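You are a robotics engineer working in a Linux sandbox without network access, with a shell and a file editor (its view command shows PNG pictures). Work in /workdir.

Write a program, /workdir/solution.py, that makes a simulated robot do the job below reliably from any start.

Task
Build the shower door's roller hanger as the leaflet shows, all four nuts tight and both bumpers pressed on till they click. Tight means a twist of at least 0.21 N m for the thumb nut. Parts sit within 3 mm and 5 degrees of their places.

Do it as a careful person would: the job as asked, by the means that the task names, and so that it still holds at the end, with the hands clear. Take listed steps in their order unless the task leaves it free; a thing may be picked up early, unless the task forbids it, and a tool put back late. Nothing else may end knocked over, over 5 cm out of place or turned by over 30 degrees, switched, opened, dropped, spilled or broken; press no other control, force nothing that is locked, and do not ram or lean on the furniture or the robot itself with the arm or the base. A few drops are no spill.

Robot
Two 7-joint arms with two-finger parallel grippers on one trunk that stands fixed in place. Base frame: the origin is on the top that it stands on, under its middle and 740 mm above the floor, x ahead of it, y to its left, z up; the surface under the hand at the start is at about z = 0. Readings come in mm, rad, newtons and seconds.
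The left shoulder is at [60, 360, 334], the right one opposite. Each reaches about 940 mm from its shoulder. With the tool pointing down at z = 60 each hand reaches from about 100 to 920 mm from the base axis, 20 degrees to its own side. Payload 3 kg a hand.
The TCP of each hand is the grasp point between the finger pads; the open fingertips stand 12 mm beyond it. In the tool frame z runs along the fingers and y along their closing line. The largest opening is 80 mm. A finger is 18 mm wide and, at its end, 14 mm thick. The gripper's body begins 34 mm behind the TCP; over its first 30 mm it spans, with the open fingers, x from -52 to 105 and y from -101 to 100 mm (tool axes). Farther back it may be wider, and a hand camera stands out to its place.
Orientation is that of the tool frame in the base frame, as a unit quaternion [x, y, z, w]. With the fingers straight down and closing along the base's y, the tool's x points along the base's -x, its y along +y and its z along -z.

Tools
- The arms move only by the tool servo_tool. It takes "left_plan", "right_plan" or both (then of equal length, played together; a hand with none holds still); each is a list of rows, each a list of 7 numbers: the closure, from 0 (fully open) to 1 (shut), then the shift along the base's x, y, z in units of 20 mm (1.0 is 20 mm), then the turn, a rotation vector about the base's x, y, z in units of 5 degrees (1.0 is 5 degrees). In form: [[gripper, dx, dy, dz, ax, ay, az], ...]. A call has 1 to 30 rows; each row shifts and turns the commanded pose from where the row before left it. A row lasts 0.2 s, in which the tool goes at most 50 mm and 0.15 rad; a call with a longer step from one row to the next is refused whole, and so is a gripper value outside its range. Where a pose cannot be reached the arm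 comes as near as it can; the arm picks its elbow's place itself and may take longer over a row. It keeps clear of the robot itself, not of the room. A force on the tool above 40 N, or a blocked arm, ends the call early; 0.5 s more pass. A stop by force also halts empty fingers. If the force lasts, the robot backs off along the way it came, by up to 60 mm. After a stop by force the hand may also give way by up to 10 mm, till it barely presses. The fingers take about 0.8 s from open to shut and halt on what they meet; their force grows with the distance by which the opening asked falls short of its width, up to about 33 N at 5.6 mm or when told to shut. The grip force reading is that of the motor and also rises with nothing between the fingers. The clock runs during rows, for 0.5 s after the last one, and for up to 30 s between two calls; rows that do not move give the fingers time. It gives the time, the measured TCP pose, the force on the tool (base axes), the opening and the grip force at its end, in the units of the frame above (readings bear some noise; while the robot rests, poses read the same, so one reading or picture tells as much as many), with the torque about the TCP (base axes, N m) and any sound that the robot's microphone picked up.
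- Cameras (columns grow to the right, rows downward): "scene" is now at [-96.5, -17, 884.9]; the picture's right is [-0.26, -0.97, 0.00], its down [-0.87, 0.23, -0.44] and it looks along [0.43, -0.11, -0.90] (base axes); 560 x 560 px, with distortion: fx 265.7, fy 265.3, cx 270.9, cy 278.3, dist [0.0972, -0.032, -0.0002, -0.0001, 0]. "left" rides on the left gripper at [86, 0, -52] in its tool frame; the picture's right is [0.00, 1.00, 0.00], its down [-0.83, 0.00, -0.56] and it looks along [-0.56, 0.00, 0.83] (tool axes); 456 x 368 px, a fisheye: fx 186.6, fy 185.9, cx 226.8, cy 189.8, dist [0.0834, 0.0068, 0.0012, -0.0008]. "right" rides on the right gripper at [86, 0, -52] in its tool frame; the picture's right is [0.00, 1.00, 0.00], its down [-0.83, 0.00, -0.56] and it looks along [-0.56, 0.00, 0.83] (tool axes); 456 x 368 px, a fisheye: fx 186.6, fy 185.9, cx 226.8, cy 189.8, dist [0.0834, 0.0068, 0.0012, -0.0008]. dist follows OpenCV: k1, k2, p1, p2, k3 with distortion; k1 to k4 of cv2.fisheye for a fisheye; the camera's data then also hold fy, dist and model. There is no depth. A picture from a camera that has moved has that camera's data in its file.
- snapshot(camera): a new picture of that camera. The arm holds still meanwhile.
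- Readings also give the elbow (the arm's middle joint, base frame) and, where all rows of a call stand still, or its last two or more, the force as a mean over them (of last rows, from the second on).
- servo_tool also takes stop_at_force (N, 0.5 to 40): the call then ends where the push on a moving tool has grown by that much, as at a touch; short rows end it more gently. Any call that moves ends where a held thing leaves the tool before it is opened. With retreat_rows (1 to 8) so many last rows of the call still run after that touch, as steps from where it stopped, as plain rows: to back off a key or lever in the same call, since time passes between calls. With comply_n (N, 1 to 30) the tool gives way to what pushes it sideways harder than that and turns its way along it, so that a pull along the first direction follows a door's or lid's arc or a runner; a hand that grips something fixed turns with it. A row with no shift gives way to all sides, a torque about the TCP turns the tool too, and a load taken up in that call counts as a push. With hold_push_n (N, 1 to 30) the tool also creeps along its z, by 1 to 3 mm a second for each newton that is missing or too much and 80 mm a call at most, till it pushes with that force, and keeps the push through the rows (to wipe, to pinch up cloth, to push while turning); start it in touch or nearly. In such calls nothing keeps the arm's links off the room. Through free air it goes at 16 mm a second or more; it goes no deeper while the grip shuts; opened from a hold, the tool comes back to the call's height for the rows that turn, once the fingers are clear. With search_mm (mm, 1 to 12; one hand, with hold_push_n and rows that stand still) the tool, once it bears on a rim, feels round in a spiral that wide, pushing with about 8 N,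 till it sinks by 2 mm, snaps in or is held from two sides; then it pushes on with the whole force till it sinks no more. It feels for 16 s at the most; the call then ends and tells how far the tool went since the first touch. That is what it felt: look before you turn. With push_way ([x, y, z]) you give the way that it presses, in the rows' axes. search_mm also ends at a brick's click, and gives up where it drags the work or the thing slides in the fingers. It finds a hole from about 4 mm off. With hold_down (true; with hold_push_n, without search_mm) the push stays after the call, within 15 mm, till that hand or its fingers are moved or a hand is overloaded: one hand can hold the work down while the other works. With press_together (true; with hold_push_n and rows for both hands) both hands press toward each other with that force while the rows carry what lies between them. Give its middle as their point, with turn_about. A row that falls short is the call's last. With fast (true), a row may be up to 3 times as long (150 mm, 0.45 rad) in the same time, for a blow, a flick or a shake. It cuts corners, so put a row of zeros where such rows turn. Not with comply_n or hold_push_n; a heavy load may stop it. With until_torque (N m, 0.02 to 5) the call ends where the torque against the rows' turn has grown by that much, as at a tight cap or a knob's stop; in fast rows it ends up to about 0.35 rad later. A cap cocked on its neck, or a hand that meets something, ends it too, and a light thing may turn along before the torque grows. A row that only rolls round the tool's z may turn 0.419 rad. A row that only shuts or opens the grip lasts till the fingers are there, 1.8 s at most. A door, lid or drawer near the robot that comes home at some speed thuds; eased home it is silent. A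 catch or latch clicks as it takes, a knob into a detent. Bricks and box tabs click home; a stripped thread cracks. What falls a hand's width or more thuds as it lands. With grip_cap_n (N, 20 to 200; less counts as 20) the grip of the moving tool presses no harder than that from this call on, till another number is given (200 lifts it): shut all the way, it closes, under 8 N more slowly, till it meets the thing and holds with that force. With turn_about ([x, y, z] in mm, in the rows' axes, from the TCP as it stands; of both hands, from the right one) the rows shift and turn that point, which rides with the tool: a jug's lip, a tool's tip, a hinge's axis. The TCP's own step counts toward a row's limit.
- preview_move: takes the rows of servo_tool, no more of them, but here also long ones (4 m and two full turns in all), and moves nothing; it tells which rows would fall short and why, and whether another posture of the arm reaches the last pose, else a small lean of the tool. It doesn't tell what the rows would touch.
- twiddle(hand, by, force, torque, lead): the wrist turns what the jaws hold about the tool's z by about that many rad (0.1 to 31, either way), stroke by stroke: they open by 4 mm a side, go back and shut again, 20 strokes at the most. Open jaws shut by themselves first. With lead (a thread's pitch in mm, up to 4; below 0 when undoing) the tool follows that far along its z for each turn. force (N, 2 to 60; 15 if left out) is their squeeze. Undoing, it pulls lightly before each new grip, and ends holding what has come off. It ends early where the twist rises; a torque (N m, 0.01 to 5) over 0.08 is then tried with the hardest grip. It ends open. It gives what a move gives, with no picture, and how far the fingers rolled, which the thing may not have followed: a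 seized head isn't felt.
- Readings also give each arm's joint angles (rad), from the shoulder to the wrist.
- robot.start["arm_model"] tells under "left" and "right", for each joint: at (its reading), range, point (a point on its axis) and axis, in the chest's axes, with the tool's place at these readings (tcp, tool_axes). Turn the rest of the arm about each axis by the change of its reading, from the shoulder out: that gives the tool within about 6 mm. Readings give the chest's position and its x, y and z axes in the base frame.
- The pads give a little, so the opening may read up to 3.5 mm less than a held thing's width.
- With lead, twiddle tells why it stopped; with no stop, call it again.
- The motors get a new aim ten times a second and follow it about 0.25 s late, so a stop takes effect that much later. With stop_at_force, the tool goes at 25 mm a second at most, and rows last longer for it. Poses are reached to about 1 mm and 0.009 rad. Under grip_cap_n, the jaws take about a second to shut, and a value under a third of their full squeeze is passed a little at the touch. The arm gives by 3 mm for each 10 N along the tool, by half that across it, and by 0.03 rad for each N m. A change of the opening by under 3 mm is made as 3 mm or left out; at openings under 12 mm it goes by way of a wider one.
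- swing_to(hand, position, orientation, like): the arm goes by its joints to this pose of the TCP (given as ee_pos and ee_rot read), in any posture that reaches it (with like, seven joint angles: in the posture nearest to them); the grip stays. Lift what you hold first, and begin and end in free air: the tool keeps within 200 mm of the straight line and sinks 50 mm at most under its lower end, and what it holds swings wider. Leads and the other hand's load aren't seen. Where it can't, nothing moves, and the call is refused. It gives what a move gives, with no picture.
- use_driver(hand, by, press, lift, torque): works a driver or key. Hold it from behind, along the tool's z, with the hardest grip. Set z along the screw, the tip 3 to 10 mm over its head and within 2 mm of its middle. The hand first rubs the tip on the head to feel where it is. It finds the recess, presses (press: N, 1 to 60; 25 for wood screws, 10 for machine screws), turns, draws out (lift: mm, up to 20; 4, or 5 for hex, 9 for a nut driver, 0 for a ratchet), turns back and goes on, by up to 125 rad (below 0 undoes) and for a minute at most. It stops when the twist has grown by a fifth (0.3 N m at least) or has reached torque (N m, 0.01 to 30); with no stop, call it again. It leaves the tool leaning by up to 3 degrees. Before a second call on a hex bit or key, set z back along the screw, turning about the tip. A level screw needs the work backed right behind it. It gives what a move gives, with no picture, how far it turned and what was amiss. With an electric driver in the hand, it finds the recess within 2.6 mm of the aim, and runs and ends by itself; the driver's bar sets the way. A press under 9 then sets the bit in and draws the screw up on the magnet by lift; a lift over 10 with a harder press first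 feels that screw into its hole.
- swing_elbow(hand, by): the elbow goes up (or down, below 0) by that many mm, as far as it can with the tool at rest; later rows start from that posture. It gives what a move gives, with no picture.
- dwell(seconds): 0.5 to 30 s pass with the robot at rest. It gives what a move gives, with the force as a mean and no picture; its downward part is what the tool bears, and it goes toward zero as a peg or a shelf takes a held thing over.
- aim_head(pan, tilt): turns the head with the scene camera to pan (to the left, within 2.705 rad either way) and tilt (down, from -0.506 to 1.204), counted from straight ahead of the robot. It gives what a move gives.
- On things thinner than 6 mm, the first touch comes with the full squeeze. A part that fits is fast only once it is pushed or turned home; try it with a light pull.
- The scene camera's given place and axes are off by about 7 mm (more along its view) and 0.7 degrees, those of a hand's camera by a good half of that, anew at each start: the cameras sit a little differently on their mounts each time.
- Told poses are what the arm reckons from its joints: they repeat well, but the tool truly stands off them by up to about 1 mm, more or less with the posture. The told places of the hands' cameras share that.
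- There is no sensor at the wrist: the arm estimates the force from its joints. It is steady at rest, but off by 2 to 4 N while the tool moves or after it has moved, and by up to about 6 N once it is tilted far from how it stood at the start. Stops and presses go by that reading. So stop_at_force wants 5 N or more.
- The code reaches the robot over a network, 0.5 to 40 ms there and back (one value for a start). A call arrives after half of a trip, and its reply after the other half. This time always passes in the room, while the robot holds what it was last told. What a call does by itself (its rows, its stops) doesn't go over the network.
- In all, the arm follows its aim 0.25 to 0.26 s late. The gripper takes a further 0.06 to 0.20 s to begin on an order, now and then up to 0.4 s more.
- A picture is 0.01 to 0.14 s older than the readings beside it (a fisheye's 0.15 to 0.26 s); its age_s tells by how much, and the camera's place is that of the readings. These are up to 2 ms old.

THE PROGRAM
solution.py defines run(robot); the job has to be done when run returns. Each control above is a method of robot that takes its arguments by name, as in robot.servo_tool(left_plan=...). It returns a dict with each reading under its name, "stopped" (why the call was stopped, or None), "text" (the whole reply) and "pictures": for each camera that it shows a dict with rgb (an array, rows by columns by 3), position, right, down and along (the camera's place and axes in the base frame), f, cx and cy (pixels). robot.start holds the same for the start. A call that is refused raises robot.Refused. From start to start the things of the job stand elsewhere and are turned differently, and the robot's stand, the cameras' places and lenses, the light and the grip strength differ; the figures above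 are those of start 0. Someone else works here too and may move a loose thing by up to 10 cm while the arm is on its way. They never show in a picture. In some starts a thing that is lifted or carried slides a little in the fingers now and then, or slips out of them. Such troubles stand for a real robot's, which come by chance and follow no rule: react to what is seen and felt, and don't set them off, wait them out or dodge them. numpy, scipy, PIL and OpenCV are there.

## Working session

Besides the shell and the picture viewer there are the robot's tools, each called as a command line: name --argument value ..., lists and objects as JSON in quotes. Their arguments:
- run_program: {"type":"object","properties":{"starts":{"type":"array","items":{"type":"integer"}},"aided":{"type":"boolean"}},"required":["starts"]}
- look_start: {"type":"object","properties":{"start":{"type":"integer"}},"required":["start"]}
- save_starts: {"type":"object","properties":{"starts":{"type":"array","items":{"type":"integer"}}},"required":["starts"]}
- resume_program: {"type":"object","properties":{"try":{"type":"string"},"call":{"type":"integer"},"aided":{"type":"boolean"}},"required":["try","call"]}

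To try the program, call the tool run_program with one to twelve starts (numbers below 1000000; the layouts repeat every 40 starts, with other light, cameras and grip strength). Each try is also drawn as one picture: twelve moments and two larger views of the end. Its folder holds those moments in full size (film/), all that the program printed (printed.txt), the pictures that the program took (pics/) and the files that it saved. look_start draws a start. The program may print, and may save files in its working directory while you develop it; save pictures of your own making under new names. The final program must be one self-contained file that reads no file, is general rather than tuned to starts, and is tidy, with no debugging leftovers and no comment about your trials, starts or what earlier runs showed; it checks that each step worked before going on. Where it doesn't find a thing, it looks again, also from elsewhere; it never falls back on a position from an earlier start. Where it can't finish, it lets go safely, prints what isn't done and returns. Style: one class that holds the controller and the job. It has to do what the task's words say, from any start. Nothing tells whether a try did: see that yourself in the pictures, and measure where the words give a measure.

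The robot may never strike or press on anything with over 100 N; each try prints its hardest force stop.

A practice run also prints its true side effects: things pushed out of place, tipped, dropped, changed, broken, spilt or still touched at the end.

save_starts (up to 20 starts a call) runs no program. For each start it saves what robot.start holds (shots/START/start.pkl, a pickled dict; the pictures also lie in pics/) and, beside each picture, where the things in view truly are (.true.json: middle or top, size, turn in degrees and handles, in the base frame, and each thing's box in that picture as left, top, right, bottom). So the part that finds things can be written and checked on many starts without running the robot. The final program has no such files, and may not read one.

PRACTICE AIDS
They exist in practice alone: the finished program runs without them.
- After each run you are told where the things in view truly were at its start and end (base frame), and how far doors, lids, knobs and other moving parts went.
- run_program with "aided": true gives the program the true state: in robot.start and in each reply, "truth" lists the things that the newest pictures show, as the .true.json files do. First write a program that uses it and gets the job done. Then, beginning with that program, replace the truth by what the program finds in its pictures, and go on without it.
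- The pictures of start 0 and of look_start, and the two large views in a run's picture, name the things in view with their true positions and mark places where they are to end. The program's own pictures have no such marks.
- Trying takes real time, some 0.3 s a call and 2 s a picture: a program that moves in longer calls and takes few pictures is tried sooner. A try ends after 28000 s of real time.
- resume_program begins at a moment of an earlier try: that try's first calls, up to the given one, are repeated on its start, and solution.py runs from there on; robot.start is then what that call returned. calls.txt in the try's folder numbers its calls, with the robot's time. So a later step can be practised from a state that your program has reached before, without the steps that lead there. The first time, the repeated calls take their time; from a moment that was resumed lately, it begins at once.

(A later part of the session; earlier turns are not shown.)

```bash
cd /workdir; cat src/a2_vision.py src/b0_motion.py
```

```text
# ---------------------------------------------------------------------- pictures

def make_view(picture, blockers):
    """A picture made ready for measuring. Blockers are spheres (x, y, z, radius) that hide what is behind them."""
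    axes = Rotation.from_matrix(np.column_stack([picture[key] for key in ("right", "down", "along")])).as_matrix()
    log = np.log(cv2.GaussianBlur(np.asarray(picture["rgb"], np.float32), (0, 0), 0.7) + 8)
    colour = log @ np.float32([[1 / 3, 1, 1], [1 / 3, 0, -1], [1 / 3, -1, 0]])
    gx, gy = (cv2.Sobel(colour, cv2.CV_32F, *order) / 8 for order in ((1, 0), (0, 1)))
    strongest = cv2.dilate((gx * gx + gy * gy).sum(-1), np.ones((3, 3), np.uint8))
    edges = np.dstack([(gx * gx - gy * gy).sum(-1), 2 * (gx * gy).sum(-1)]) / (strongest[..., None] + 0.03 ** 2)
    place = np.array(picture["position"], float)
    return SimpleNamespace(told_place=place, told_axes=axes, place=place, axes=axes, blockers=blockers,
                           fisheye=picture.get("model") == "fisheye", dist=np.array(picture.get("dist", np.zeros(5))),
                           focus=np.array([picture["f"], picture.get("fy", picture["f"])]),
                           middle=np.array([picture["cx"], picture["cy"]]), colour=colour, edges=edges)


def remounted(view, error):
    """The view with its camera shifted (mm) and turned (0.01 rad) in its own axes."""
    return SimpleNamespace(**{**vars(view), "place": view.told_place + view.told_axes @ error[:3],
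                              "axes": view.told_axes @ Rotation.from_rotvec(error[3:6] / 100).as_matrix()})


def project(view, points):
    x, y, z = np.moveaxis((np.asarray(points, float) - view.place) @ view.axes, -1, 0)
    k = view.dist
    if view.fisheye:
        radius = np.maximum(np.hypot(x, y), 1e-9)
        angle = np.arctan2(radius, z)
        scale = angle * np.polyval([*k[3::-1], 1], angle ** 2) / radius
        u, v = x * scale, y * scale
    else:
        x, y = x / np.maximum(z, 1), y / np.maximum(z, 1)
        square = x * x + y * y
        scale = np.polyval([k[4], k[1], k[0], 1], np.minimum(square, 2.5))
        u = x * scale + 2 * k[2] * x * y + k[3] * (square + 2 * x * x)
        v = y * scale + 2 * k[3] * x * y + k[2] * (square + 2 * y * y)
    return np.stack([u, v], -1) * view.focus + view.middle


def sample(image, pixels, how=cv2.INTER_LINEAR):
    count = pixels[..., 0].size
    flat = np.resize(pixels.astype(np.float32), (count // 1000 + 1, 1000, 2))
    return cv2.remap(image, flat, None, how).reshape(-1, image.shape[2])[:count].reshape(*pixels.shape[:-1], -1)


def in_sight(view, points):
    pixels, size = project(view, points), np.array(view.colour.shape[1::-1])
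    framed = np.all((pixels > 5) & (pixels < size - 6), -1)
    if view.fisheye:
        framed &= np.linalg.norm(pixels - size / 2, axis=-1) < size[0] / 2 - 12
    rays, centres = points - view.place, view.blockers[:, :3] - view.place
    along = unit(rays) @ centres.T
    struck = (np.sum(centres ** 2, -1) - along ** 2 < view.blockers[:, 3] ** 2) & (along > 0)
    return framed & ~np.any(struck & (along < np.linalg.norm(rays, axis=-1, keepdims=True)), -1)


def contour(kind, places, axes, eye):
    """For each place of such a part: points on its edges, their directions and which of them face the eye."""
    local_eye = (eye - places) @ axes
    to_eye = local_eye[:, None] - kind.points
    facing = (kind.ends * unit(to_eye)[..., 2] > 0.2) | (np.sum(kind.sides * to_eye, -1) > 0)
    aside = unit(np.cross(local_eye, UP))[:, None]
    flanks = aside * kind.flanks[:, :1] + UP * kind.flanks[:, 1:]
    points = np.concatenate([np.broadcast_to(kind.points, to_eye.shape), flanks], 1)
    tangents = np.vstack([kind.tangents, np.tile(UP, (len(kind.flanks), 1))])
    from_side = np.abs(unit(local_eye)[:, 2:]) < 0.9
    return (places[:, None] + points @ axes.T, tangents @ axes.T,
            np.hstack([facing, np.repeat(from_side, len(kind.flanks), 1)]))


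def edge_match(view, kind, places, axes):
    """From 0 to 1: how well the picture's edges follow those of such a part, at each of these places."""
    points, tangents, facing = contour(kind, places, axes, view.place)
    pixels = project(view, points)
    u, v = np.moveaxis(unit(project(view, points + 0.2 * tangents) - pixels), -1, 0)
    agreement = np.sum(sample(view.edges, pixels) * np.stack([v * v - u * u, -2 * u * v], -1), -1)
    return np.sum(agreement * facing, 1) / facing.sum(1)


def plate_outline(plate, eye):
    """The outline of the plate (x, y, z, yaw) as the eye sees it, and its outward normals."""
    points, normals = (rows @ turned(plate[3]).T for rows in rim(PLATE.half, PLATE.corner, 5))
    near = np.sum((eye - points - plate[:3]) * normals, 1) > 0
    return points + plate[:3] + UP * np.where(near, PLATE.under, PLATE.top)[:, None], normals


def dark_borders(view, points, outward, reach):
    """Near each point: the pixel where it turns from dark to light outward, the border's normal and whether there is one."""
    pixels = project(view, points)
    normals = unit(project(view, points + 0.2 * np.cross(UP, outward)) - pixels)[:, ::-1] * [1, -1]
    normals *= np.sign(np.sum((project(view, points + 0.2 * outward) - pixels) * normals, -1, keepdims=True))
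    steps = np.arange(-reach - 0.75, reach + 0.76, 0.25)
    light = sample(view.colour, pixels[:, None] + steps[:, None] * normals[:, None], cv2.INTER_CUBIC)[..., 0]
    light = np.exp(light - light.max(1, keepdims=True))
    rise = light[:, 4:] - light[:, :-4]
    best = rise[:, 1:-1].argmax(1) + 1
    before, peak, after = (rise[np.arange(len(best)), best + step] for step in (-1, 0, 1))
    offset = steps[2:-2][best] + 0.125 * np.clip((after - before) / np.maximum(2 * peak - before - after, 1e-6), -2, 2)
    found = (peak >= np.maximum(np.maximum(before, after), 0.08)) & (light.min(1) < 0.6) & in_sight(view, points)
    return pixels + offset[:, None] * normals, normals, found


def fit_plate(views, plate, error, reaches, calibrate=False):
    """The plate's pose that fits its outline in these views, or None, and the camera's error: its shift, its turn and
    how far its blur moves a border. The error is fitted too if asked for."""
    first = np.r_[plate[:2], 0, plate[3], error]
    spread = np.r_[50, 50, 0.01 if calibrate else 0.5, 1, [3, 3, 8, 0.7, 0.7, 0.7, 0.5] if calibrate else [1e-3] * 7]

    def outlines(guess):
        mounted = [remounted(view, guess[4:]) for view in views]
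        return [(view, *plate_outline(guess[:4], view.place)) for view in mounted]

    def misses(guess):
        return np.concatenate([np.sum((project(view, points) - pixels) * normals, 1)[found] + guess[10]
                               for (view, points, _), (pixels, normals, found) in zip(outlines(guess), borders)])

    best = first
    for reach in reaches:
        borders = [dark_borders(*outline, reach) for outline in outlines(best)]
        best = least_squares(lambda guess: np.r_[misses(guess), 0.5 * (guess - first) / spread], best, f_scale=0.4,
                             loss="cauchy" if reach < 4 else "soft_l1", x_scale=np.minimum(spread, 1)).x
    sides = np.vstack([rim(PLATE.half, PLATE.corner, 5)[1][found] for _, _, found in borders])[np.abs(misses(best)) < 0.7]
    fits = np.sum(np.abs(sides[:, 0]) > 0.7) >= 20 * len(views) and np.sum(np.abs(sides[:, 1]) > 0.7) >= 6 * len(views)
    return (best[:4], best[4:]) if fits else (None, error)


def top_view(view, centre, reach, step, height):
    """A square grid of points on a level plane, and their colours."""
    x, y = np.mgrid[-reach:reach + 1:step, -reach:reach + 1:step]
    points = np.stack([x + centre[0], y + centre[1], np.full(x.shape, float(height))], -1)
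    return points, sample(view.colour, project(view, points))


def best_pattern(points, feature, boxes, yaws):
    """Where weighted boxes (x, y, half sizes, weight) gather the most of a top view's feature: score and (x, y, yaw)."""
    step = points[1, 0, 0] - points[0, 0, 0]
    reach = int(max(np.hypot(abs(box[0]) + box[2], abs(box[1]) + box[3]) for box in boxes) / step) + 1
    grid = np.moveaxis(np.mgrid[-reach:reach + 1, -reach:reach + 1], 0, -1) * step
    best = (-np.inf, None)
    for yaw in yaws:
        local = grid @ turned(yaw)[:2, :2]
        covers = [np.clip((box[2:4] - np.abs(local - box[:2])) / step + 0.5, 0, 1).prod(-1) for box in boxes]
        kernel = sum(box[4] * cover / cover.sum() for box, cover in zip(boxes, covers))
        scores = cv2.filter2D(feature.astype(np.float32), -1, kernel, borderType=cv2.BORDER_CONSTANT)
        if scores.max() > best[0]:
            best = (scores.max(), np.r_[points.reshape(-1, 3)[scores.argmax(), :2], yaw])
    return best


def home_in(view, kind, place, axes, slides, span, spin=UP, angles=(0.0,)):
    """Slides a part (by up to span, along the given directions) and turns it till its edges match the picture best."""
    step = 1.3 * np.linalg.norm(place - view.place) / view.focus[0]
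    count, angles = int(np.ceil(span / step)), np.array(angles)
    angle_step = np.ptp(angles) / max(len(angles) - 1, 1)
    for _ in range(4):
        places = place + np.indices([2 * count + 1] * len(slides)).reshape(len(slides), -1).T @ slides * step
        places -= count * step * np.sum(slides, 0)
        turns = Rotation.from_rotvec(angles[:, None] * spin).as_matrix() @ axes
        scores = np.array([edge_match(view, kind, places, turn) for turn in turns])
        best_turn, best_place = np.unravel_index(scores.argmax(), scores.shape)
        place, axes = places[best_place], turns[best_turn]
        step, count, angle_step = step / 2.5, 2, angle_step / 2.5
        angles = np.unique(np.arange(-2, 3) * angle_step)
    return SimpleNamespace(kind=kind, place=place, axes=axes, score=scores.max())


def tinted(colours, kind):
    return np.all((colours > kind.tint[0]) & (colours < kind.tint[1]), -1)


def bare(colours):
    """Which of these colours are the table's own, lit or in shadow."""
    return np.all(np.abs(colours - [-0.15, 0.04, 0.01]) < [0.5, 0.11, 0.05], -1)


def colours_at(view, points):
    return sample(view.colour, project(view, points)) - view.table


def skin(thing):
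    """Points on the part's upper side."""
    kind = thing.kind
    if kind.length:
        return thing.place + rim((60, 10), 0, 10)[0] @ thing.axes.T + UP * kind.height / 2
    if standing(thing):
        return thing.place + circle((kind.width / 2 + kind.hole) / 2)[0] + UP * kind.height / 2
    return thing.place + np.outer(np.linspace(-0.3, 0.3, 5), thing.axes[:, 2] * kind.height) + UP * kind.width / 2


def hole_depth(view, thing):
    """How much darker the hole in the end that faces the camera is than its border, and how squarely that end faces."""
    kind = thing.kind
    facing = thing.axes[:, 2] @ unit(view.place - thing.place)
    holes = thing.place + np.array([[x, 0, np.sign(facing) * kind.height / 2] for x in kind.holes_at]) @ thing.axes.T
    middle, border = (colours_at(view, holes[:, None] + circle(radius)[0] @ thing.axes.T)[..., 0]
                      for radius in (kind.hole / 3, kind.hole + 2.5))
    return np.max(np.median(border, 1) - np.median(middle, 1)), facing


def blobs(view, kind, centre, reach, height):
    """Places (x, y, yaw) on this level where a patch of the part's colour and size stands out."""
    points, colours = top_view(view, centre, int(reach + kind.length / 2) // 2 * 2 + 30, 2, height)
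    like = tinted(colours - view.table, kind).astype(np.float32)
    if kind.length:
        boxes = [(0, 0, 70, 16, 1.0), (0, 23, 70, 5, -0.35), (0, -23, 70, 5, -0.35), (77, 0, 5, 16, -0.15), (-77, 0, 5, 16, -0.15)]
        score, place = best_pattern(points[::2, ::2], like[::2, ::2], boxes, np.arange(0, 180, 4) * DEG)
        return [place] if score > 0.5 else []
    distance = 2 * np.hypot(*np.mgrid[-22:23, -22:23])
    inner, outer = distance < kind.radius, np.abs(distance - kind.radius - 10) < 4
    scores = cv2.filter2D(like, -1, inner / inner.sum() - outer / outer.sum())
    scores = cv2.GaussianBlur(scores, (0, 0), 1.2)
    peaks = (scores > 0.3) & (scores == cv2.dilate(scores, np.ones((9, 9), np.uint8)))
    return [np.r_[point[:2], 0] for point in points[peaks]]


class HangerBuilder:
    """The controller and the job."""

    def __init__(self, robot):
        self.robot = robot
        self.reading = dict(robot.start)
        self.chest = np.array(robot.start["chest position"], float)
        self.arm = {hand: SimpleNamespace(**{key: np.array(value) for key, value in model.items()})
                    for hand, model in robot.start["arm_model"].items()}
        self.closure = dict.fromkeys(HANDS, 0.0)
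        self.camera_error = {camera: np.zeros(7) for camera in (*HANDS, "scene")}
        self.table_colour = {}
        self.park_poses = {}
        self.parked_spheres = {}
        self.plate = None
        self.leaflet = None
        self.leaflet_score = 0.0
        self.things = []
        self.stands = []
        self.astray = set()
        self.bare_spots = set()
        self.done = []
        self.held = None
        self.last_seen = None
        self.knocks = 0

    # ------------------------------------------------------------------ readings and rows

    def call(self, control, **arguments):
        reply = getattr(self.robot, control)(**arguments)
        self.reading.update(reply)
        held = self.held
        if held and self.opening(held.hand) < held.width - 5:
            self.held = None
            self.astray.add(held.kind.name)
            self.last_seen = self.pose(held.hand)[:3]
            raise Mishap(f"the {held.kind.name} slipped out of the fingers")
        return reply

    def joints(self, hand):
        return np.array(self.reading[hand + "_joint angles"], float)

    def opening(self, hand):
        return float(self.reading[hand + "_gripper_width"])

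    def axes(self, hand):
        return Rotation.from_quat(self.reading[hand + "_ee_rot"]).as_matrix()

    def pose(self, hand):
        axes, q = self.axes(hand), self.joints(hand)
        wound = self.sense(hand) * (q[0] + q[2] - q[4] * np.cos(q[5]) - q[6])
        yaw = wound + wrap(np.arctan2(-axes[0, 1], axes[1, 1]) - wound)
        return np.array([*self.reading[hand + "_ee_pos"], yaw, np.arctan2(axes[2, 0], -axes[2, 2])])

    def row(self, hand, shift=(0, 0, 0), turn=(0, 0, 0)):
        return [self.closure[hand], *(float(v) / 20 for v in shift), *(float(v) / (5 * DEG) for v in turn)]

    def rows_through(self, hand, poses):
        places = np.vstack([self.pose(hand)[:3], poses[:, :3]])
        turns = Rotation.from_matrix(np.concatenate([self.axes(hand)[None], tool_axes(poses)]))
        return [self.row(hand, shift, turn)
                for shift, turn in zip(np.diff(places, axis=0), (turns[1:] * turns[:-1].inv()).as_rotvec())]

    def play(self, hand, rows, **options):
        for first in range(0, len(rows), 30):
            reply = self.call("servo_tool", **{hand + "_plan": rows[first:first + 30]}, **options)
            if reply["stopped"]:
                break
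        return reply

    def path(self, hand, stops, step, turn, start=None):
        """Poses from stop to stop; long legs arc round the shoulder instead of cutting by it."""
        centre = self.shoulder(hand)[:2]
        start = self.pose(hand) if start is None else start
        poses = []
        for stop in stops:
            ends = np.array([start, stop], float)
            radius = np.linalg.norm(ends[:, :2] - centre, axis=1)
            bearing = np.arctan2(ends[:, 1] - centre[1], ends[:, 0] - centre[0])
            length = np.linalg.norm(ends[1, :3] - ends[0, :3])
            arcs = np.linalg.norm(ends[1, :2] - ends[0, :2]) > 120
            if arcs:
                length = np.linalg.norm([np.ptp(radius), np.ptp(bearing) * radius.max(), np.ptp(ends[:, 2])])
            count = int(max(1, np.ceil(length / step), np.ceil(np.linalg.norm(ends[1, 3:] - ends[0, 3:]) / turn)))
            leg = np.linspace(*ends, count + 1)[1:]
            if arcs:
                radius, bearing = np.linspace(*radius, count + 1)[1:], np.linspace(*bearing, count + 1)[1:]
                leg[:, :2] = centre + radius[:, None] * np.c_[np.cos(bearing), np.sin(bearing)]
            poses.append(leg)
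            start = ends[1]
        return np.vstack(poses)

    def glide(self, hand, *stops, step=45.0, still=0, **options):
        rows = self.rows_through(hand, self.path(hand, stops, step, 0.13))
        return self.play(hand, rows + [self.row(hand)] * still, **options)

    def set_opening(self, hand, opening):
        self.closure[hand] = float(np.clip(1 - opening / 80, 0, 1))

    def grip(self, hand, opening, **options):
        self.set_opening(hand, opening)
        return self.play(hand, [self.row(hand)], **options)

    # ------------------------------------------------------------------ kinematics and clearance

    def shoulder(self, hand):
        return self.arm[hand].point[0] + self.chest

    def sense(self, hand):
        return np.sign(self.arm[hand].axis[0][2])

    def bearing(self, hand, places):
        offset = np.asarray(places, float)[..., :2] - self.shoulder(hand)[:2]
        return np.arctan2(offset[..., 1], offset[..., 0])

    def forward(self, hand, q):
        """For many postures: points on the joints' axes, those axes, the TCP and the tool's axes."""
        arm = self.arm[hand]
        turn, shift = np.tile(np.eye(3), (len(q), 1, 1)), np.tile(self.chest, (len(q), 1))
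        points, axes = [], []
        for point, axis, angle in zip(arm.point, unit(arm.axis), (q - arm.at).T):
            points.append(turn @ point + shift)
            axes.append(turn @ axis)
            turn = turn @ Rotation.from_rotvec(angle[:, None] * axis).as_matrix()
            shift = points[-1] - turn @ point
        return np.stack(points, 1), np.stack(axes, 1), turn @ arm.tcp + shift, turn @ arm.tool_axes.T

    def posture(self, hand, poses):
        """Joint angles with the elbow on top, and how far they stay from their limits (below 0: out of reach)."""
        axes, sense = tool_axes(poses), self.sense(hand)
        bearing = self.bearing(hand, poses[:, :3] - 200 * axes[..., 2])
        q = np.tile([0, 0.4, 0, 2.1, 0, 0.5, 0], (len(poses), 1))
        q[:, 0], q[:, 6] = sense * bearing, sense * (bearing - poses[:, 3])
        for pull in [0.2] * 8 + [0.0] * 6:
            points, spins, tcp, now = self.forward(hand, q)
            turn = Rotation.from_matrix(axes @ now.transpose(0, 2, 1)).as_rotvec()
            error = np.hstack([(poses[:, :3] - tcp) / 300, turn])
            jacobian = np.concatenate([np.cross(spins, tcp[:, None] - points) / 300, spins], 2)
            untwist = -pull * q * [0, 0, 1, 0, 1, 0, 0]
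            left = error - np.einsum("njk,nj->nk", jacobian, untwist)
            normal = jacobian.transpose(0, 2, 1) @ jacobian + 2e-3 * np.eye(6)
            change = untwist + (jacobian @ np.linalg.solve(normal, left[..., None]))[..., 0]
            q += change / np.maximum(1, np.abs(change).max(1, keepdims=True) / 0.5)
        low, high = self.arm[hand].range.T
        slack = np.minimum(q - low, high - q)
        slack[:, 3] = np.minimum(slack[:, 3], q[:, 3] - 0.65)
        return q, np.where(np.linalg.norm(error, axis=1) < 0.01, slack.min(1), -1.0)

    def arm_spheres(self, hand, q):
        """Spheres that fill the upper arm (the first seven) and the forearm, for many postures."""
        points, axes, _, _ = self.forward(hand, q)
        shoulder, upper, elbow, wrist, flange = (points[:, i] for i in (1, 2, 3, 4, 6))
        fore = elbow + (wrist - elbow) - axes[:, 4] * np.sum((wrist - elbow) * axes[:, 4], -1, keepdims=True)
        centres = [shoulder + side * axes[:, 1] for side in (-70, 0, 70)]
        centres += [shoulder + share * (upper - shoulder) for share in (0.25, 0.5, 0.75, 1.0)]
        centres += [elbow + side * axes[:, 3] for side in (-55, 55)]
        centres += [fore + share * (wrist - fore) for share in (0.0, 0.25, 0.5, 0.75, 1.0)]
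        centres += [wrist + side * axes[:, 5] for side in (-55, 55)]
        return np.stack(centres, 1), np.array([60.0] * 14 + [48.0] * 2)

    def robot_prisms(self):
        """The robot's fixed parts as they are, and the core of them from which it keeps its arms 25 mm away."""
        body = [prism((0, 0), 0, (0, 0), 50, 45), prism((10, 0), 0, (40, 20), 5, 110), prism((-20, 0), 0, (10, 0), 22, 900)]
        core = [prism((0, 0), 0, (0, 0), 29, 36), prism((-27, 0), 0, (0, 0), 14, 108)]
        for hand in HANDS:
            foot = self.shoulder(hand)
            body += [prism(foot, 0, (0, 0), 58, 390), prism(foot - [70, 0, 0], 0, (65, 74), 20, 18)]
            core += [prism(foot, 0, (0, 0), 74, 140), prism(foot - [60, 0, 0], 0, (60, 0), 76, 87),
                     prism(foot - [97, 0, 0], 0, (70, 0), 89.5, 20)]
        return body, core

    def room_distance(self, points):
        """From each point to the leaflet or to the wall behind it."""
        x, y, yaw = self.leaflet
        foot = np.array([x, y, LEAFLET.foot])
        outline = prism(foot + LEAFLET.half[0] * heading(yaw), yaw, LEAFLET.half, 0, LEAFLET.top)
        normal = np.cos(LEAFLET.slope) * UP - np.sin(LEAFLET.slope) * heading(yaw)
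        to_wall = 2 * LEAFLET.half[0] - (points - foot) @ heading(self.plate[3])
        return np.minimum(np.maximum(prism_distance(points, outline)[..., 0], (points - foot) @ normal), to_wall)

    def clearance(self, hand, poses, opening, prisms=()):
        """For each pose: the joints' slack and the gaps to the robot itself, to the room and to the table and things."""
        q, slack = self.posture(hand, poses)
        spheres = hand_spheres(opening)
        centres = poses[:, None, :3] + spheres[:, :3] @ tool_axes(poses).transpose(0, 2, 1)
        arm, arm_radii = self.arm_spheres(hand, q)
        moving, radii = np.concatenate([centres, arm[:, 7:]], 1), np.r_[spheres[:, 3], arm_radii[7:]]
        fingers = np.r_[spheres[:, 2] > -30, np.zeros(len(arm_radii) - 7, bool)]
        slimmer = np.r_[np.where(spheres[:, 2] > -30, 4.5, 0) + np.where(spheres[:, 2] < -100, 3, 0), 18 + 0 * arm_radii[7:]]
        body, core = (prism_distance(moving, parts).min(-1) for parts in self.robot_prisms())
        to_robot = np.minimum(body - 3, core + slimmer - 25)
        if OTHER[hand] in self.parked_spheres:
            parked = self.parked_spheres[OTHER[hand]]
            apart = np.linalg.norm(moving[:, :, None] - parked[:, :3], axis=-1) - parked[:, 3]
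            to_robot = np.minimum(to_robot, apart.min(-1) - 25)
        to_own = np.linalg.norm(centres[:, :, None] - arm[:, None, :7], axis=-1).min(-1) - 72 - spheres[:, 3]
        to_things = np.minimum(prism_distance(moving, prisms).min(-1, initial=999), np.where(fingers, 999, moving[..., 2]))
        return SimpleNamespace(slack=slack, robot=np.minimum((to_robot - radii).min(1), to_own.min(1)),
                               room=(self.room_distance(moving) - radii).min(1), things=(to_things - radii).min(1))
```

```bash
cd /workdir; cat src/c0_plan.py src/d0_look.py
```

```text
    # ------------------------------------------------------------------ choosing poses and ways

    def easy_yaw(self, hand, places):
        """The yaw at which the wrist is in the middle of its range."""
        return self.bearing(hand, places) - self.sense(hand) * self.arm[hand].range[6].mean()

    def poses_at(self, hand, place, yaws, leans):
        """All these yaws with all these leans, the wrist wound as little as can be."""
        yaws, leans = (grid.ravel() for grid in np.meshgrid(yaws, leans))
        easy = self.easy_yaw(hand, place)
        return np.c_[np.tile(place, (len(yaws), 1)), easy + wrap(yaws - easy), leans]

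    def on_plate(self, point):
        return self.plate[:3] + turned(self.plate[3]) @ point

    def seated(self, seat):
        """The part as it is to sit."""
        return SimpleNamespace(kind=seat.kind, place=self.on_plate(seat.middle), axes=turned(self.plate[3] + TAU / 4))

    def plate_prism(self):
        return prism(self.plate, self.plate[3], np.array(PLATE.half) - PLATE.corner, PLATE.corner, PLATE.top)

    def obstacles(self, around=None):
        """All that stands on the table, but for this part and what it lies on or goes over."""
        studs = [prism(self.on_plate([x, side * y, 0]), 0, (0, 0), 4, top)
                 for x, y, top in (AXLE_STUD, CLAMP_STUD, PIN) for side in (1, -1)]
        parts = [prism_of(thing) for thing in self.things + [self.seated(seat) for seat in self.done]]
        prisms = np.array([self.plate_prism(), *studs, *parts, *self.stands])
        return prisms if around is None else prisms[prism_distance(around.place * [1, 1, 0], prisms) > 0]

    def costs(self, hand, moves, opening, prisms, daring=0.0):
        """How awkward each move (a list of poses) is; infinite where it would touch something or is out of reach.
        Daring lets it come that much nearer to the robot, which then has the last word."""
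        gaps = self.clearance(hand, moves.reshape(-1, 5), opening, prisms)
        slack, robot, room, things = (gap.reshape(len(moves), -1).min(1)
                                      for gap in (gaps.slack, gaps.robot, gaps.room, gaps.things))
        cost = (np.maximum(0.4 - slack, 0) * 8 + np.maximum(45 - robot, 0) / 12 + np.maximum(10 - robot, 0) / 3
                + np.maximum(40 - room, 0) / 15 + np.maximum(12 - things, 0) / 4 + 0.6 * self.parked(hand)
                + 0.2 * np.abs(moves[:, 0, 3] - self.easy_yaw(hand, moves[:, 0])))
        return np.where((slack > 0.04) & (robot > -daring) & (room > 8) & (things > 1.5), cost, np.inf)

    def options(self, hand, moves, opening, prisms, extra=0.0, daring=0.0):
        costs = self.costs(hand, moves, opening, prisms, daring) + extra
        return [SimpleNamespace(hand=hand, stops=stops, opening=opening, cost=cost)
                for stops, cost in zip(moves, costs) if np.isfinite(cost)]

    def routes(self, hand, goal, opening):
        """Ways from the present pose to the goal that keep clear of things, the shortest first."""
        start = self.pose(hand)
        ways = [[raised(start, height), raised(goal, height), goal] for height in (TRAVEL_Z, 170, 280)]
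        if np.linalg.norm(goal[:2] - start[:2]) < 30 and np.abs(goal[3:] - start[3:]).max() < 0.3:
            ways.insert(0, [goal])
        bearings = self.bearing(hand, [start, goal])
        for height in (130, 280, 400):
            for radius in (430, 310, 540):
                ring = [np.array([*(self.shoulder(hand) + radius * heading(bearing))[:2], height, end[3], end[4] / 2])
                        for bearing, end in zip(bearings, (start, goal))]
                ways.append([raised(start, min(height, 280)), *ring, raised(goal, min(height, 280)), goal])
            for y in (0, 150, -150):
                hub = np.array([260, y, height, goal[3], goal[4]])
                ways.append([raised(start, min(height, 280)), hub, raised(goal, min(height, 280)), goal])
        prisms = self.obstacles()
        for stops in ways:
            gaps = self.clearance(hand, np.vstack([start, self.path(hand, stops, 40, 0.25)]), opening, prisms)
            limits = ((gaps.slack, 0.05, 0.03), (gaps.robot, 0, 3), (gaps.room, 20, 3), (gaps.things, 8, 3))
            if all(gap.min() >= min(limit, gap[0] - allowance, gap[-1] - allowance) for gap, limit, allowance in limits):
                yield stops

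    def objection(self, hand, stops):
        """What the robot itself has against following these stops from where it is, or None."""
        for coarse in (1.0, 1.4, 2.0, 3.0):
            poses = self.path(hand, stops, 60 * coarse, 0.4 * coarse)
            if len(poses) <= 30:
                break
        try:
            text = self.robot.preview_move(**{hand + "_plan": self.rows_through(hand, poses)})["text"]
        except self.robot.Refused as refusal:
            return str(refusal)
        return text if "fall short" in text else None

    def arrived(self, hand, goal):
        error = self.pose(hand) - goal
        return np.linalg.norm(error[:3]) < 6 and np.abs(wrap(error[3:])).max() < 0.06

    def move(self, hand, *stops, **options):
        """A move through free air."""
        if self.glide(hand, *stops, **options)["stopped"]:
            self.knocks += 1
            raise Mishap(f"the {hand} arm was stopped on its way")
        return self.arrived(hand, stops[-1])

    def travel(self, hand, stops, opening):
        """Goes to the first of the stops, if the arm can get there and on through the others."""
        self.park(OTHER[hand])
        for _, route in zip(range(4), self.routes(hand, stops[0], opening)):
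            objection = self.objection(hand, [*route, *stops[1:]])
            if objection is None:
                if not self.held:
                    self.set_opening(hand, opening)
                return self.move(hand, *route, step=25.0 if self.held else 45.0)
            if "no clear posture" in objection:
                break
        return False

    def approach(self, options):
        """Goes to the start of the best option that an arm can follow, and returns that option."""
        options = sorted(options, key=lambda option: option.cost)
        for hand in dict.fromkeys(option.hand for option in options):
            for fresh_posture in (False, True):
                if fresh_posture and not self.untwist(hand):
                    break
                for option in [option for option in options if option.hand == hand][:10]:
                    if self.travel(hand, option.stops, option.opening):
                        return option
        return None

    def untwist(self, hand):
        """The elbow drifts aside over many moves: brings it back on top if it has, and tells whether it had."""
        if np.abs(self.joints(hand)[[2, 4]]).max() < 0.35 and self.parked(hand):
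            return False
        self.park(hand, limit=0.35)
        return True

    def choose_park_poses(self):
        """For each arm a pose out of the other's way: out to its side, or high up if the wall is there."""
        for hand in HANDS:
            side = np.sign(self.shoulder(hand)[1])
            for bearing, radius, height in ((90, 480, 300), (65, 480, 300), (0, 300, 620), (-30, 300, 620), (-60, 300, 620)):
                pose = np.r_[(self.shoulder(hand) + radius * heading(side * bearing * DEG))[:2], height, side * bearing * DEG, 0]
                if self.clearance(hand, pose[None], 80).room[0] > 60:
                    break
            centres, radii = self.arm_spheres(hand, self.posture(hand, pose[None])[0])
            self.park_poses[hand] = pose
            self.parked_spheres[hand] = np.vstack([np.c_[centres[0], radii], np.r_[pose[:3] + 90 * UP, 115]])

    def parked(self, hand):
        return np.linalg.norm(self.pose(hand)[:3] - self.park_poses[hand][:3]) < 30

    def park(self, hand, limit=1.0):
        goal = self.park_poses[hand]
        if not self.parked(hand):
            route = next((route for route in self.routes(hand, goal, self.opening(hand))
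                          if self.objection(hand, route) is None), None)
            self.move(hand, *(route or [shifted(self.pose(hand), UP * max(0, 320 - self.pose(hand)[2]))]))
        if not self.parked(hand) or np.abs(self.joints(hand)[[2, 4]]).max() > limit:
            self.call("swing_to", hand=hand, position=goal[:3].tolist(), like=self.posture(hand, goal[None])[0][0].tolist(),
                      orientation=Rotation.from_matrix(tool_axes(goal)).as_quat().tolist())

    # ------------------------------------------------------------------ looking

    def view_of(self, camera, picture):
        blockers = [np.zeros((0, 4))]
        if camera in HANDS:
            spheres = hand_spheres(self.opening(camera))[:-6]
            blockers.append(np.c_[self.pose(camera)[:3] + spheres[:, :3] @ self.axes(camera).T, spheres[:, 3] + 2])
        view = remounted(make_view(picture, np.vstack(blockers)), self.camera_error[camera])
        view.camera, view.table = camera, self.table_colour.get(camera)
        return view

    def look(self, camera):
        self.call("dwell", seconds=0.5)
        return self.view_of(camera, self.robot.snapshot(camera=camera)["pictures"][camera])

    def look_from(self, hand, place):
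        """A view straight down from this place of the hand's camera, or None if the hand cannot get there."""
        poses = self.poses_at(hand, place, np.arange(24) * 15 * DEG, [20 * DEG])
        poses = shifted(poses, -tool_axes(poses) @ CAMERA_AT)
        opening = self.opening(hand) if self.held else 80
        options = self.options(hand, poses[:, None], opening, self.obstacles(), 0.3 * np.abs(poses[:, 3] - self.pose(hand)[3]))
        return self.look(hand) if options and self.approach(sorted(options, key=lambda option: option.cost)[:4]) else None

    def spot_plate(self, view):
        """Finds the dark plate roughly, anywhere in the view."""
        points, colours = top_view(view, (300, 0), 600, 4, PLATE.top)
        dark = np.clip((view.table[0] - colours[..., 0]) / 0.35 - 1.3, -1, 1) * in_sight(view, points)
        boxes = [(0, 0, 56, 120, 0.5), (70, 0, 12, 120, -0.125), (-70, 0, 12, 120, -0.125),
                 (0, 134, 56, 12, -0.125), (0, -134, 56, 12, -0.125)]
        score, (x, y, yaw) = best_pattern(points, dark, boxes, np.arange(-90, 90, 3) * DEG)
        if score > 0.7:
            self.plate = np.array([x, y, 0, yaw])
        return score > 0.7

    def spot_leaflet(self, view, trust=1.0):
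        """Finds the lower edge of the pale leaflet beyond the plate, and keeps the best of all sightings."""
        points, colours = top_view(view, self.on_plate([220, 0, 0]), 400, 4, LEAFLET.foot)
        pale = np.clip((view.table[1] - colours[..., 1]) / 0.06 - 1, -1, 1) * in_sight(view, points)
        pale[(points - self.plate[:3]) @ heading(self.plate[3]) < 60] = 0
        boxes = [(12, 0, 12, 210, 0.3), (40, 0, 40, 210, 0.2), (-12, 0, 12, 210, -0.3),
                 (25, 230, 25, 15, -0.1), (25, -230, 25, 15, -0.1)]
        score, leaflet = best_pattern(points, pale, boxes, self.plate[3] + np.arange(-15, 16, 1.5) * DEG)
        if trust * score > self.leaflet_score and (score > 0.6 or self.leaflet is None):
            self.leaflet, self.leaflet_score = leaflet, trust * score

    def get_bearings(self):
        """Finds the plate and the leaflet with the head's camera."""
        picture = self.robot.start["pictures"]["scene"]
        for pan in (0.0, 0.5, -0.5, 0.0, None):
            view = self.view_of("scene", picture)
            view.table = np.median(top_view(view, (280, 0), 200, 4, 0)[1], (0, 1))
            if self.spot_plate(view):
                return self.spot_leaflet(view, trust=0.7)
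            if pan is None:
                raise Mishap("the hanger plate is not to be seen")
            for hand in HANDS:
                self.move(hand, shifted(self.pose(hand), [0, np.sign(self.shoulder(hand)[1]) * 60, 30]))
            self.call("aim_head", pan=pan, tilt=1.1)
            picture = self.robot.snapshot(camera="scene")["pictures"]["scene"]

    def calibrate(self, hand):
        """Works out how the hand's camera really sits, from the plate's outline seen with the wrist turned three ways."""
        for height in (110, 140):
            views, side = [], np.sign(self.shoulder(hand)[1])
            for y, turn in ((70, 1.8), (0, 0.5), (-70, -0.8)):
                place = self.on_plate([0, side * y, height])
                poses = self.poses_at(hand, place, np.arange(24) * 15 * DEG, [0])
                wish = np.abs(poses[:, 3] - self.easy_yaw(hand, place) - side * turn)
                if self.approach(self.options(hand, poses[:, None], 80, self.obstacles(), 6 * wish)):
                    views.append(self.look(hand))
            if len(views) < 2:
                continue
            border = self.plate[:3] + rim((96, 160), 40, 6)[0] @ turned(self.plate[3]).T
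            self.table_colour[hand] = views[0].table = np.median(
                np.vstack([sample(view.colour, project(view, border))[in_sight(view, border)] for view in views]), 0)
            self.spot_plate(views[0])
            plate, self.camera_error[hand] = fit_plate(views, self.plate, np.zeros(7), (20, 12, 6, 3, 2), calibrate=True)
            if plate is not None:
                self.plate = plate
                return
        raise Mishap(f"the {hand} hand's camera does not make out the plate")

    def measure_plate(self, view):
        """Measures the plate anew, since it is loose; tells whether it was near where it was thought to be."""
        hiding = [spheres_of(self.seated(seat)) for seat in self.done] + ([spheres_of(self.carried())] if self.held else [])
        view = SimpleNamespace(**{**vars(view), "blockers": np.vstack([view.blockers, *hiding])})
        for reaches in ((4, 2), (18, 10, 5, 3, 2)):
            plate, _ = fit_plate([view], self.plate, self.camera_error[view.camera], reaches)
            if plate is not None:
                self.plate = plate
                return True
        return False

    def find_plate_again(self, hand):
        for offset in ([0, 0, 300], [-80, 80, 330], [-80, -80, 330]):
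            view = self.look_from(hand, self.on_plate(offset))
            if view and self.spot_plate(view) and self.measure_plate(view):
                return
        raise Mishap("the hanger plate is not to be seen")

    def ways_to_lie(self, kind):
        """How such a part may lie: its axes, the yaws to try and the height of what it lies on (None: table or plate)."""
        half_turn = np.arange(0, 360 if kind.one_way else 180, 15) * DEG
        if kind.length:
            ways = [(np.eye(3), np.arange(-3, 4) * DEG)]
        else:
            ways = [(np.eye(3), [0.0])] + [(UPSIDE_DOWN, [0.0])] * kind.one_way + [(ON_SIDE, half_turn)] * (kind.height > 5)
        usual = [(*ways[-1 if kind is BUMPER else 0], kind.store)]
        return usual + [(*way, None) for way in ways] * (kind.name in self.astray)

    def parts_in(self, view, kind, centre, reach):
        """The loose parts of this kind that the view shows round this centre."""
        found = []
        taken = [prism_of(self.seated(seat)) for seat in self.done]
        for axes, yaws, floor in self.ways_to_lie(kind):
            height = half_height(kind, axes)
            for x, y, yaw in blobs(view, kind, centre, reach, (floor or 0) + 1.5 * height):
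                on_plate = prism_distance(np.array([x, y, 0]), self.plate_prism())[0] < 0
                place = np.array([x, y, height + (PLATE.top * on_plate if floor is None else floor)])
                border = place * [1, 1, 0] + (rim((90, 36), 20, 6)[0] @ turned(yaw).T if kind.length else circle(kind.radius + 14)[0])
                clear = bare(colours_at(view, border)) | (prism_distance(border, self.plate_prism())[:, 0] < 3)
                if (np.linalg.norm(place[:2] - centre[:2]) > reach or not in_sight(view, place[None])[0]
                        or on_plate and floor is not None or clear.mean() < (0.0 if floor else 0.55)
                        or self.room_distance(place) < 0 or prism_distance(place, self.robot_prisms()[0]).min() < 5):
                    continue
                thing = home_in(view, kind, place, turned(yaw) @ axes, LEVEL, 8 if len(yaws) == 1 else 6, UP, yaws)
                if self.credible(view, thing) and prism_distance(thing.place - 20 * UP, taken).min(initial=99) > 0:
                    found.append(thing)
        return found

    @staticmethod
    def credible(view, thing):
        """Whether the colour and the hole bear out what the edges suggest; notes which end of a bumper is the open one."""
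        kind = thing.kind
        depth, facing = hole_depth(view, thing)
        thing.distance = np.linalg.norm(thing.place - view.place)
        thing.sure_of_ends = 0.0
        if kind.blind and abs(facing) > 0.3:
            thing.sure_of_ends = abs(facing) * 150 / thing.distance
            if (depth > 0.4) == (facing > 0):
                thing.axes = thing.axes @ UPSIDE_DOWN
        holed = depth > 0.3 or abs(facing) < 0.5 or kind not in (NUT, ROLLER, BAR)
        whole = in_sight(view, thing.place + kind.points @ thing.axes.T).mean() > 0.8
        return (thing.score > (0.3 if kind is BUSH else 0.44 if kind is WASHER else 0.37) and holed and whole
                and tinted(colours_at(view, skin(thing)), kind).mean() > (0.3 if kind is BUSH else 0.7))

    def update_map(self, view):
        """Brings the list of loose parts up to date with all that this view shows."""
        reach = min(1.2 * view.place[2] + 30, 330)
        fresh = []
        for kind in KINDS:
            if sum(seat.kind is kind for seat in self.done) + bool(self.held and self.held.kind is kind) < kind.count:
                fresh += self.parts_in(view, kind, view.place, reach)
        kept = []
        for thing in sorted(fresh, key=lambda thing: -thing.score - 0.01 * thing.kind.radius):
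            if not any(self.overlap(thing, other) for other in kept):
                kept.append(thing)
        for old in self.things:
            new = next((thing for thing in kept if self.overlap(thing, old)), None)
            if new is None:
                patch = skin(old)
                gone = in_sight(view, patch).all() and np.linalg.norm((old.place - view.place)[:2]) < reach
                if not (gone and bare(colours_at(view, patch)).mean() > 0.6 > tinted(colours_at(view, patch), old.kind).mean()):
                    kept.append(old)
            elif new.distance > 1.3 * old.distance and np.linalg.norm((new.place - old.place)[:2]) < 6:
                old.axes, old.sure_of_ends = self.surer_ends(old, new)
                kept = [thing for thing in kept if thing is not new] + [old]
            else:
                new.axes, new.sure_of_ends = self.surer_ends(new, old)
        self.things = kept
        spots = np.round(top_view(view, np.round(view.place / 40) * 40, 200, 40, 0)[0].reshape(-1, 3))
        patches = spots[:, None] + np.vstack([circle(15)[0], circle(40)[0]])
        self.bare_spots |= set(map(tuple, spots[(bare(colours_at(view, patches)) & in_sight(view, patches)).mean(1) > 0.9]))

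    @staticmethod
    def overlap(one, other):
        return min(prism_distance(a.place * [1, 1, 0], prism_of(b))[0] for a, b in ((one, other), (other, one))) < 4

    @staticmethod
    def surer_ends(thing, other):
        """The part's axes, turned end for end if another sighting of it knows better which end is which."""
        agreement = thing.axes[:, 2] @ other.axes[:, 2]
        if other.kind is not thing.kind or other.sure_of_ends <= thing.sure_of_ends or abs(agreement) < 0.8:
            return thing.axes, thing.sure_of_ends
        return thing.axes if agreement > 0 else thing.axes @ UPSIDE_DOWN, other.sure_of_ends

    def loose(self, kind):
        return [thing for thing in self.things if thing.kind is kind]

    def all_found(self):
        return all(len(self.loose(kind)) + sum(seat.kind is kind for seat in self.done) >= kind.count for kind in KINDS)

    def survey(self, hand, centre, enough, height=260, own_side=False):
        """Looks down from one place after another, outward from the centre, till enough has been found."""
        x, y = np.mgrid[-160:700:40, -720:721:40]
        unseen = np.c_[x.ravel(), y.ravel(), np.zeros(x.size)]
        unseen = unseen[(self.room_distance(unseen) > 0) & (prism_distance(unseen, self.robot_prisms()[0]).min(1) > 0)]
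        if own_side:
            unseen = unseen[unseen[:, 1] * np.sign(self.shoulder(hand)[1]) > -60]
        places = unseen[(unseen[:, 0] % 80 == 0) & (unseen[:, 1] % 80 == 0)] + UP * height
        places = places[(self.room_distance(places) > 60) & (prism_distance(places, self.robot_prisms()[0]).min(1) > 70)]
        while not enough() and len(places):
            worth = np.exp(-(np.linalg.norm(unseen[:, :2] - centre[:2], axis=1) / 350) ** 2) + 0.02
            gains = (np.linalg.norm(places[:, None, :2] - unseen[:, :2], axis=-1) < 0.75 * height) @ worth
            if gains.max() < (2.0 if own_side else 0.2):
                break
            place, places = places[gains.argmax()], np.delete(places, gains.argmax(), 0)
            view = self.look_from(hand, place)
            if view:
                self.spot_leaflet(view)
                self.update_map(view)
                near = np.linalg.norm(unseen[:, :2] - view.place[:2], axis=1) < 0.9 * height
                unseen = unseen[~(near & in_sight(view, unseen[:, None] + circle(25)[0]).all(1))]

    def note_stands(self):
        """The peg block under the washers and the rest under the strips."""
        for parts, half, top in ((self.loose(WASHER), (55, 20), 10), (self.loose(GASKET) + self.loose(BAR), (60, 30), 12)):
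            if len(parts) == 2:
                x, y, _ = parts[0].place - parts[1].place
                self.stands.append(prism((parts[0].place + parts[1].place) / 2, np.arctan2(y, x), half, 0, top))
```

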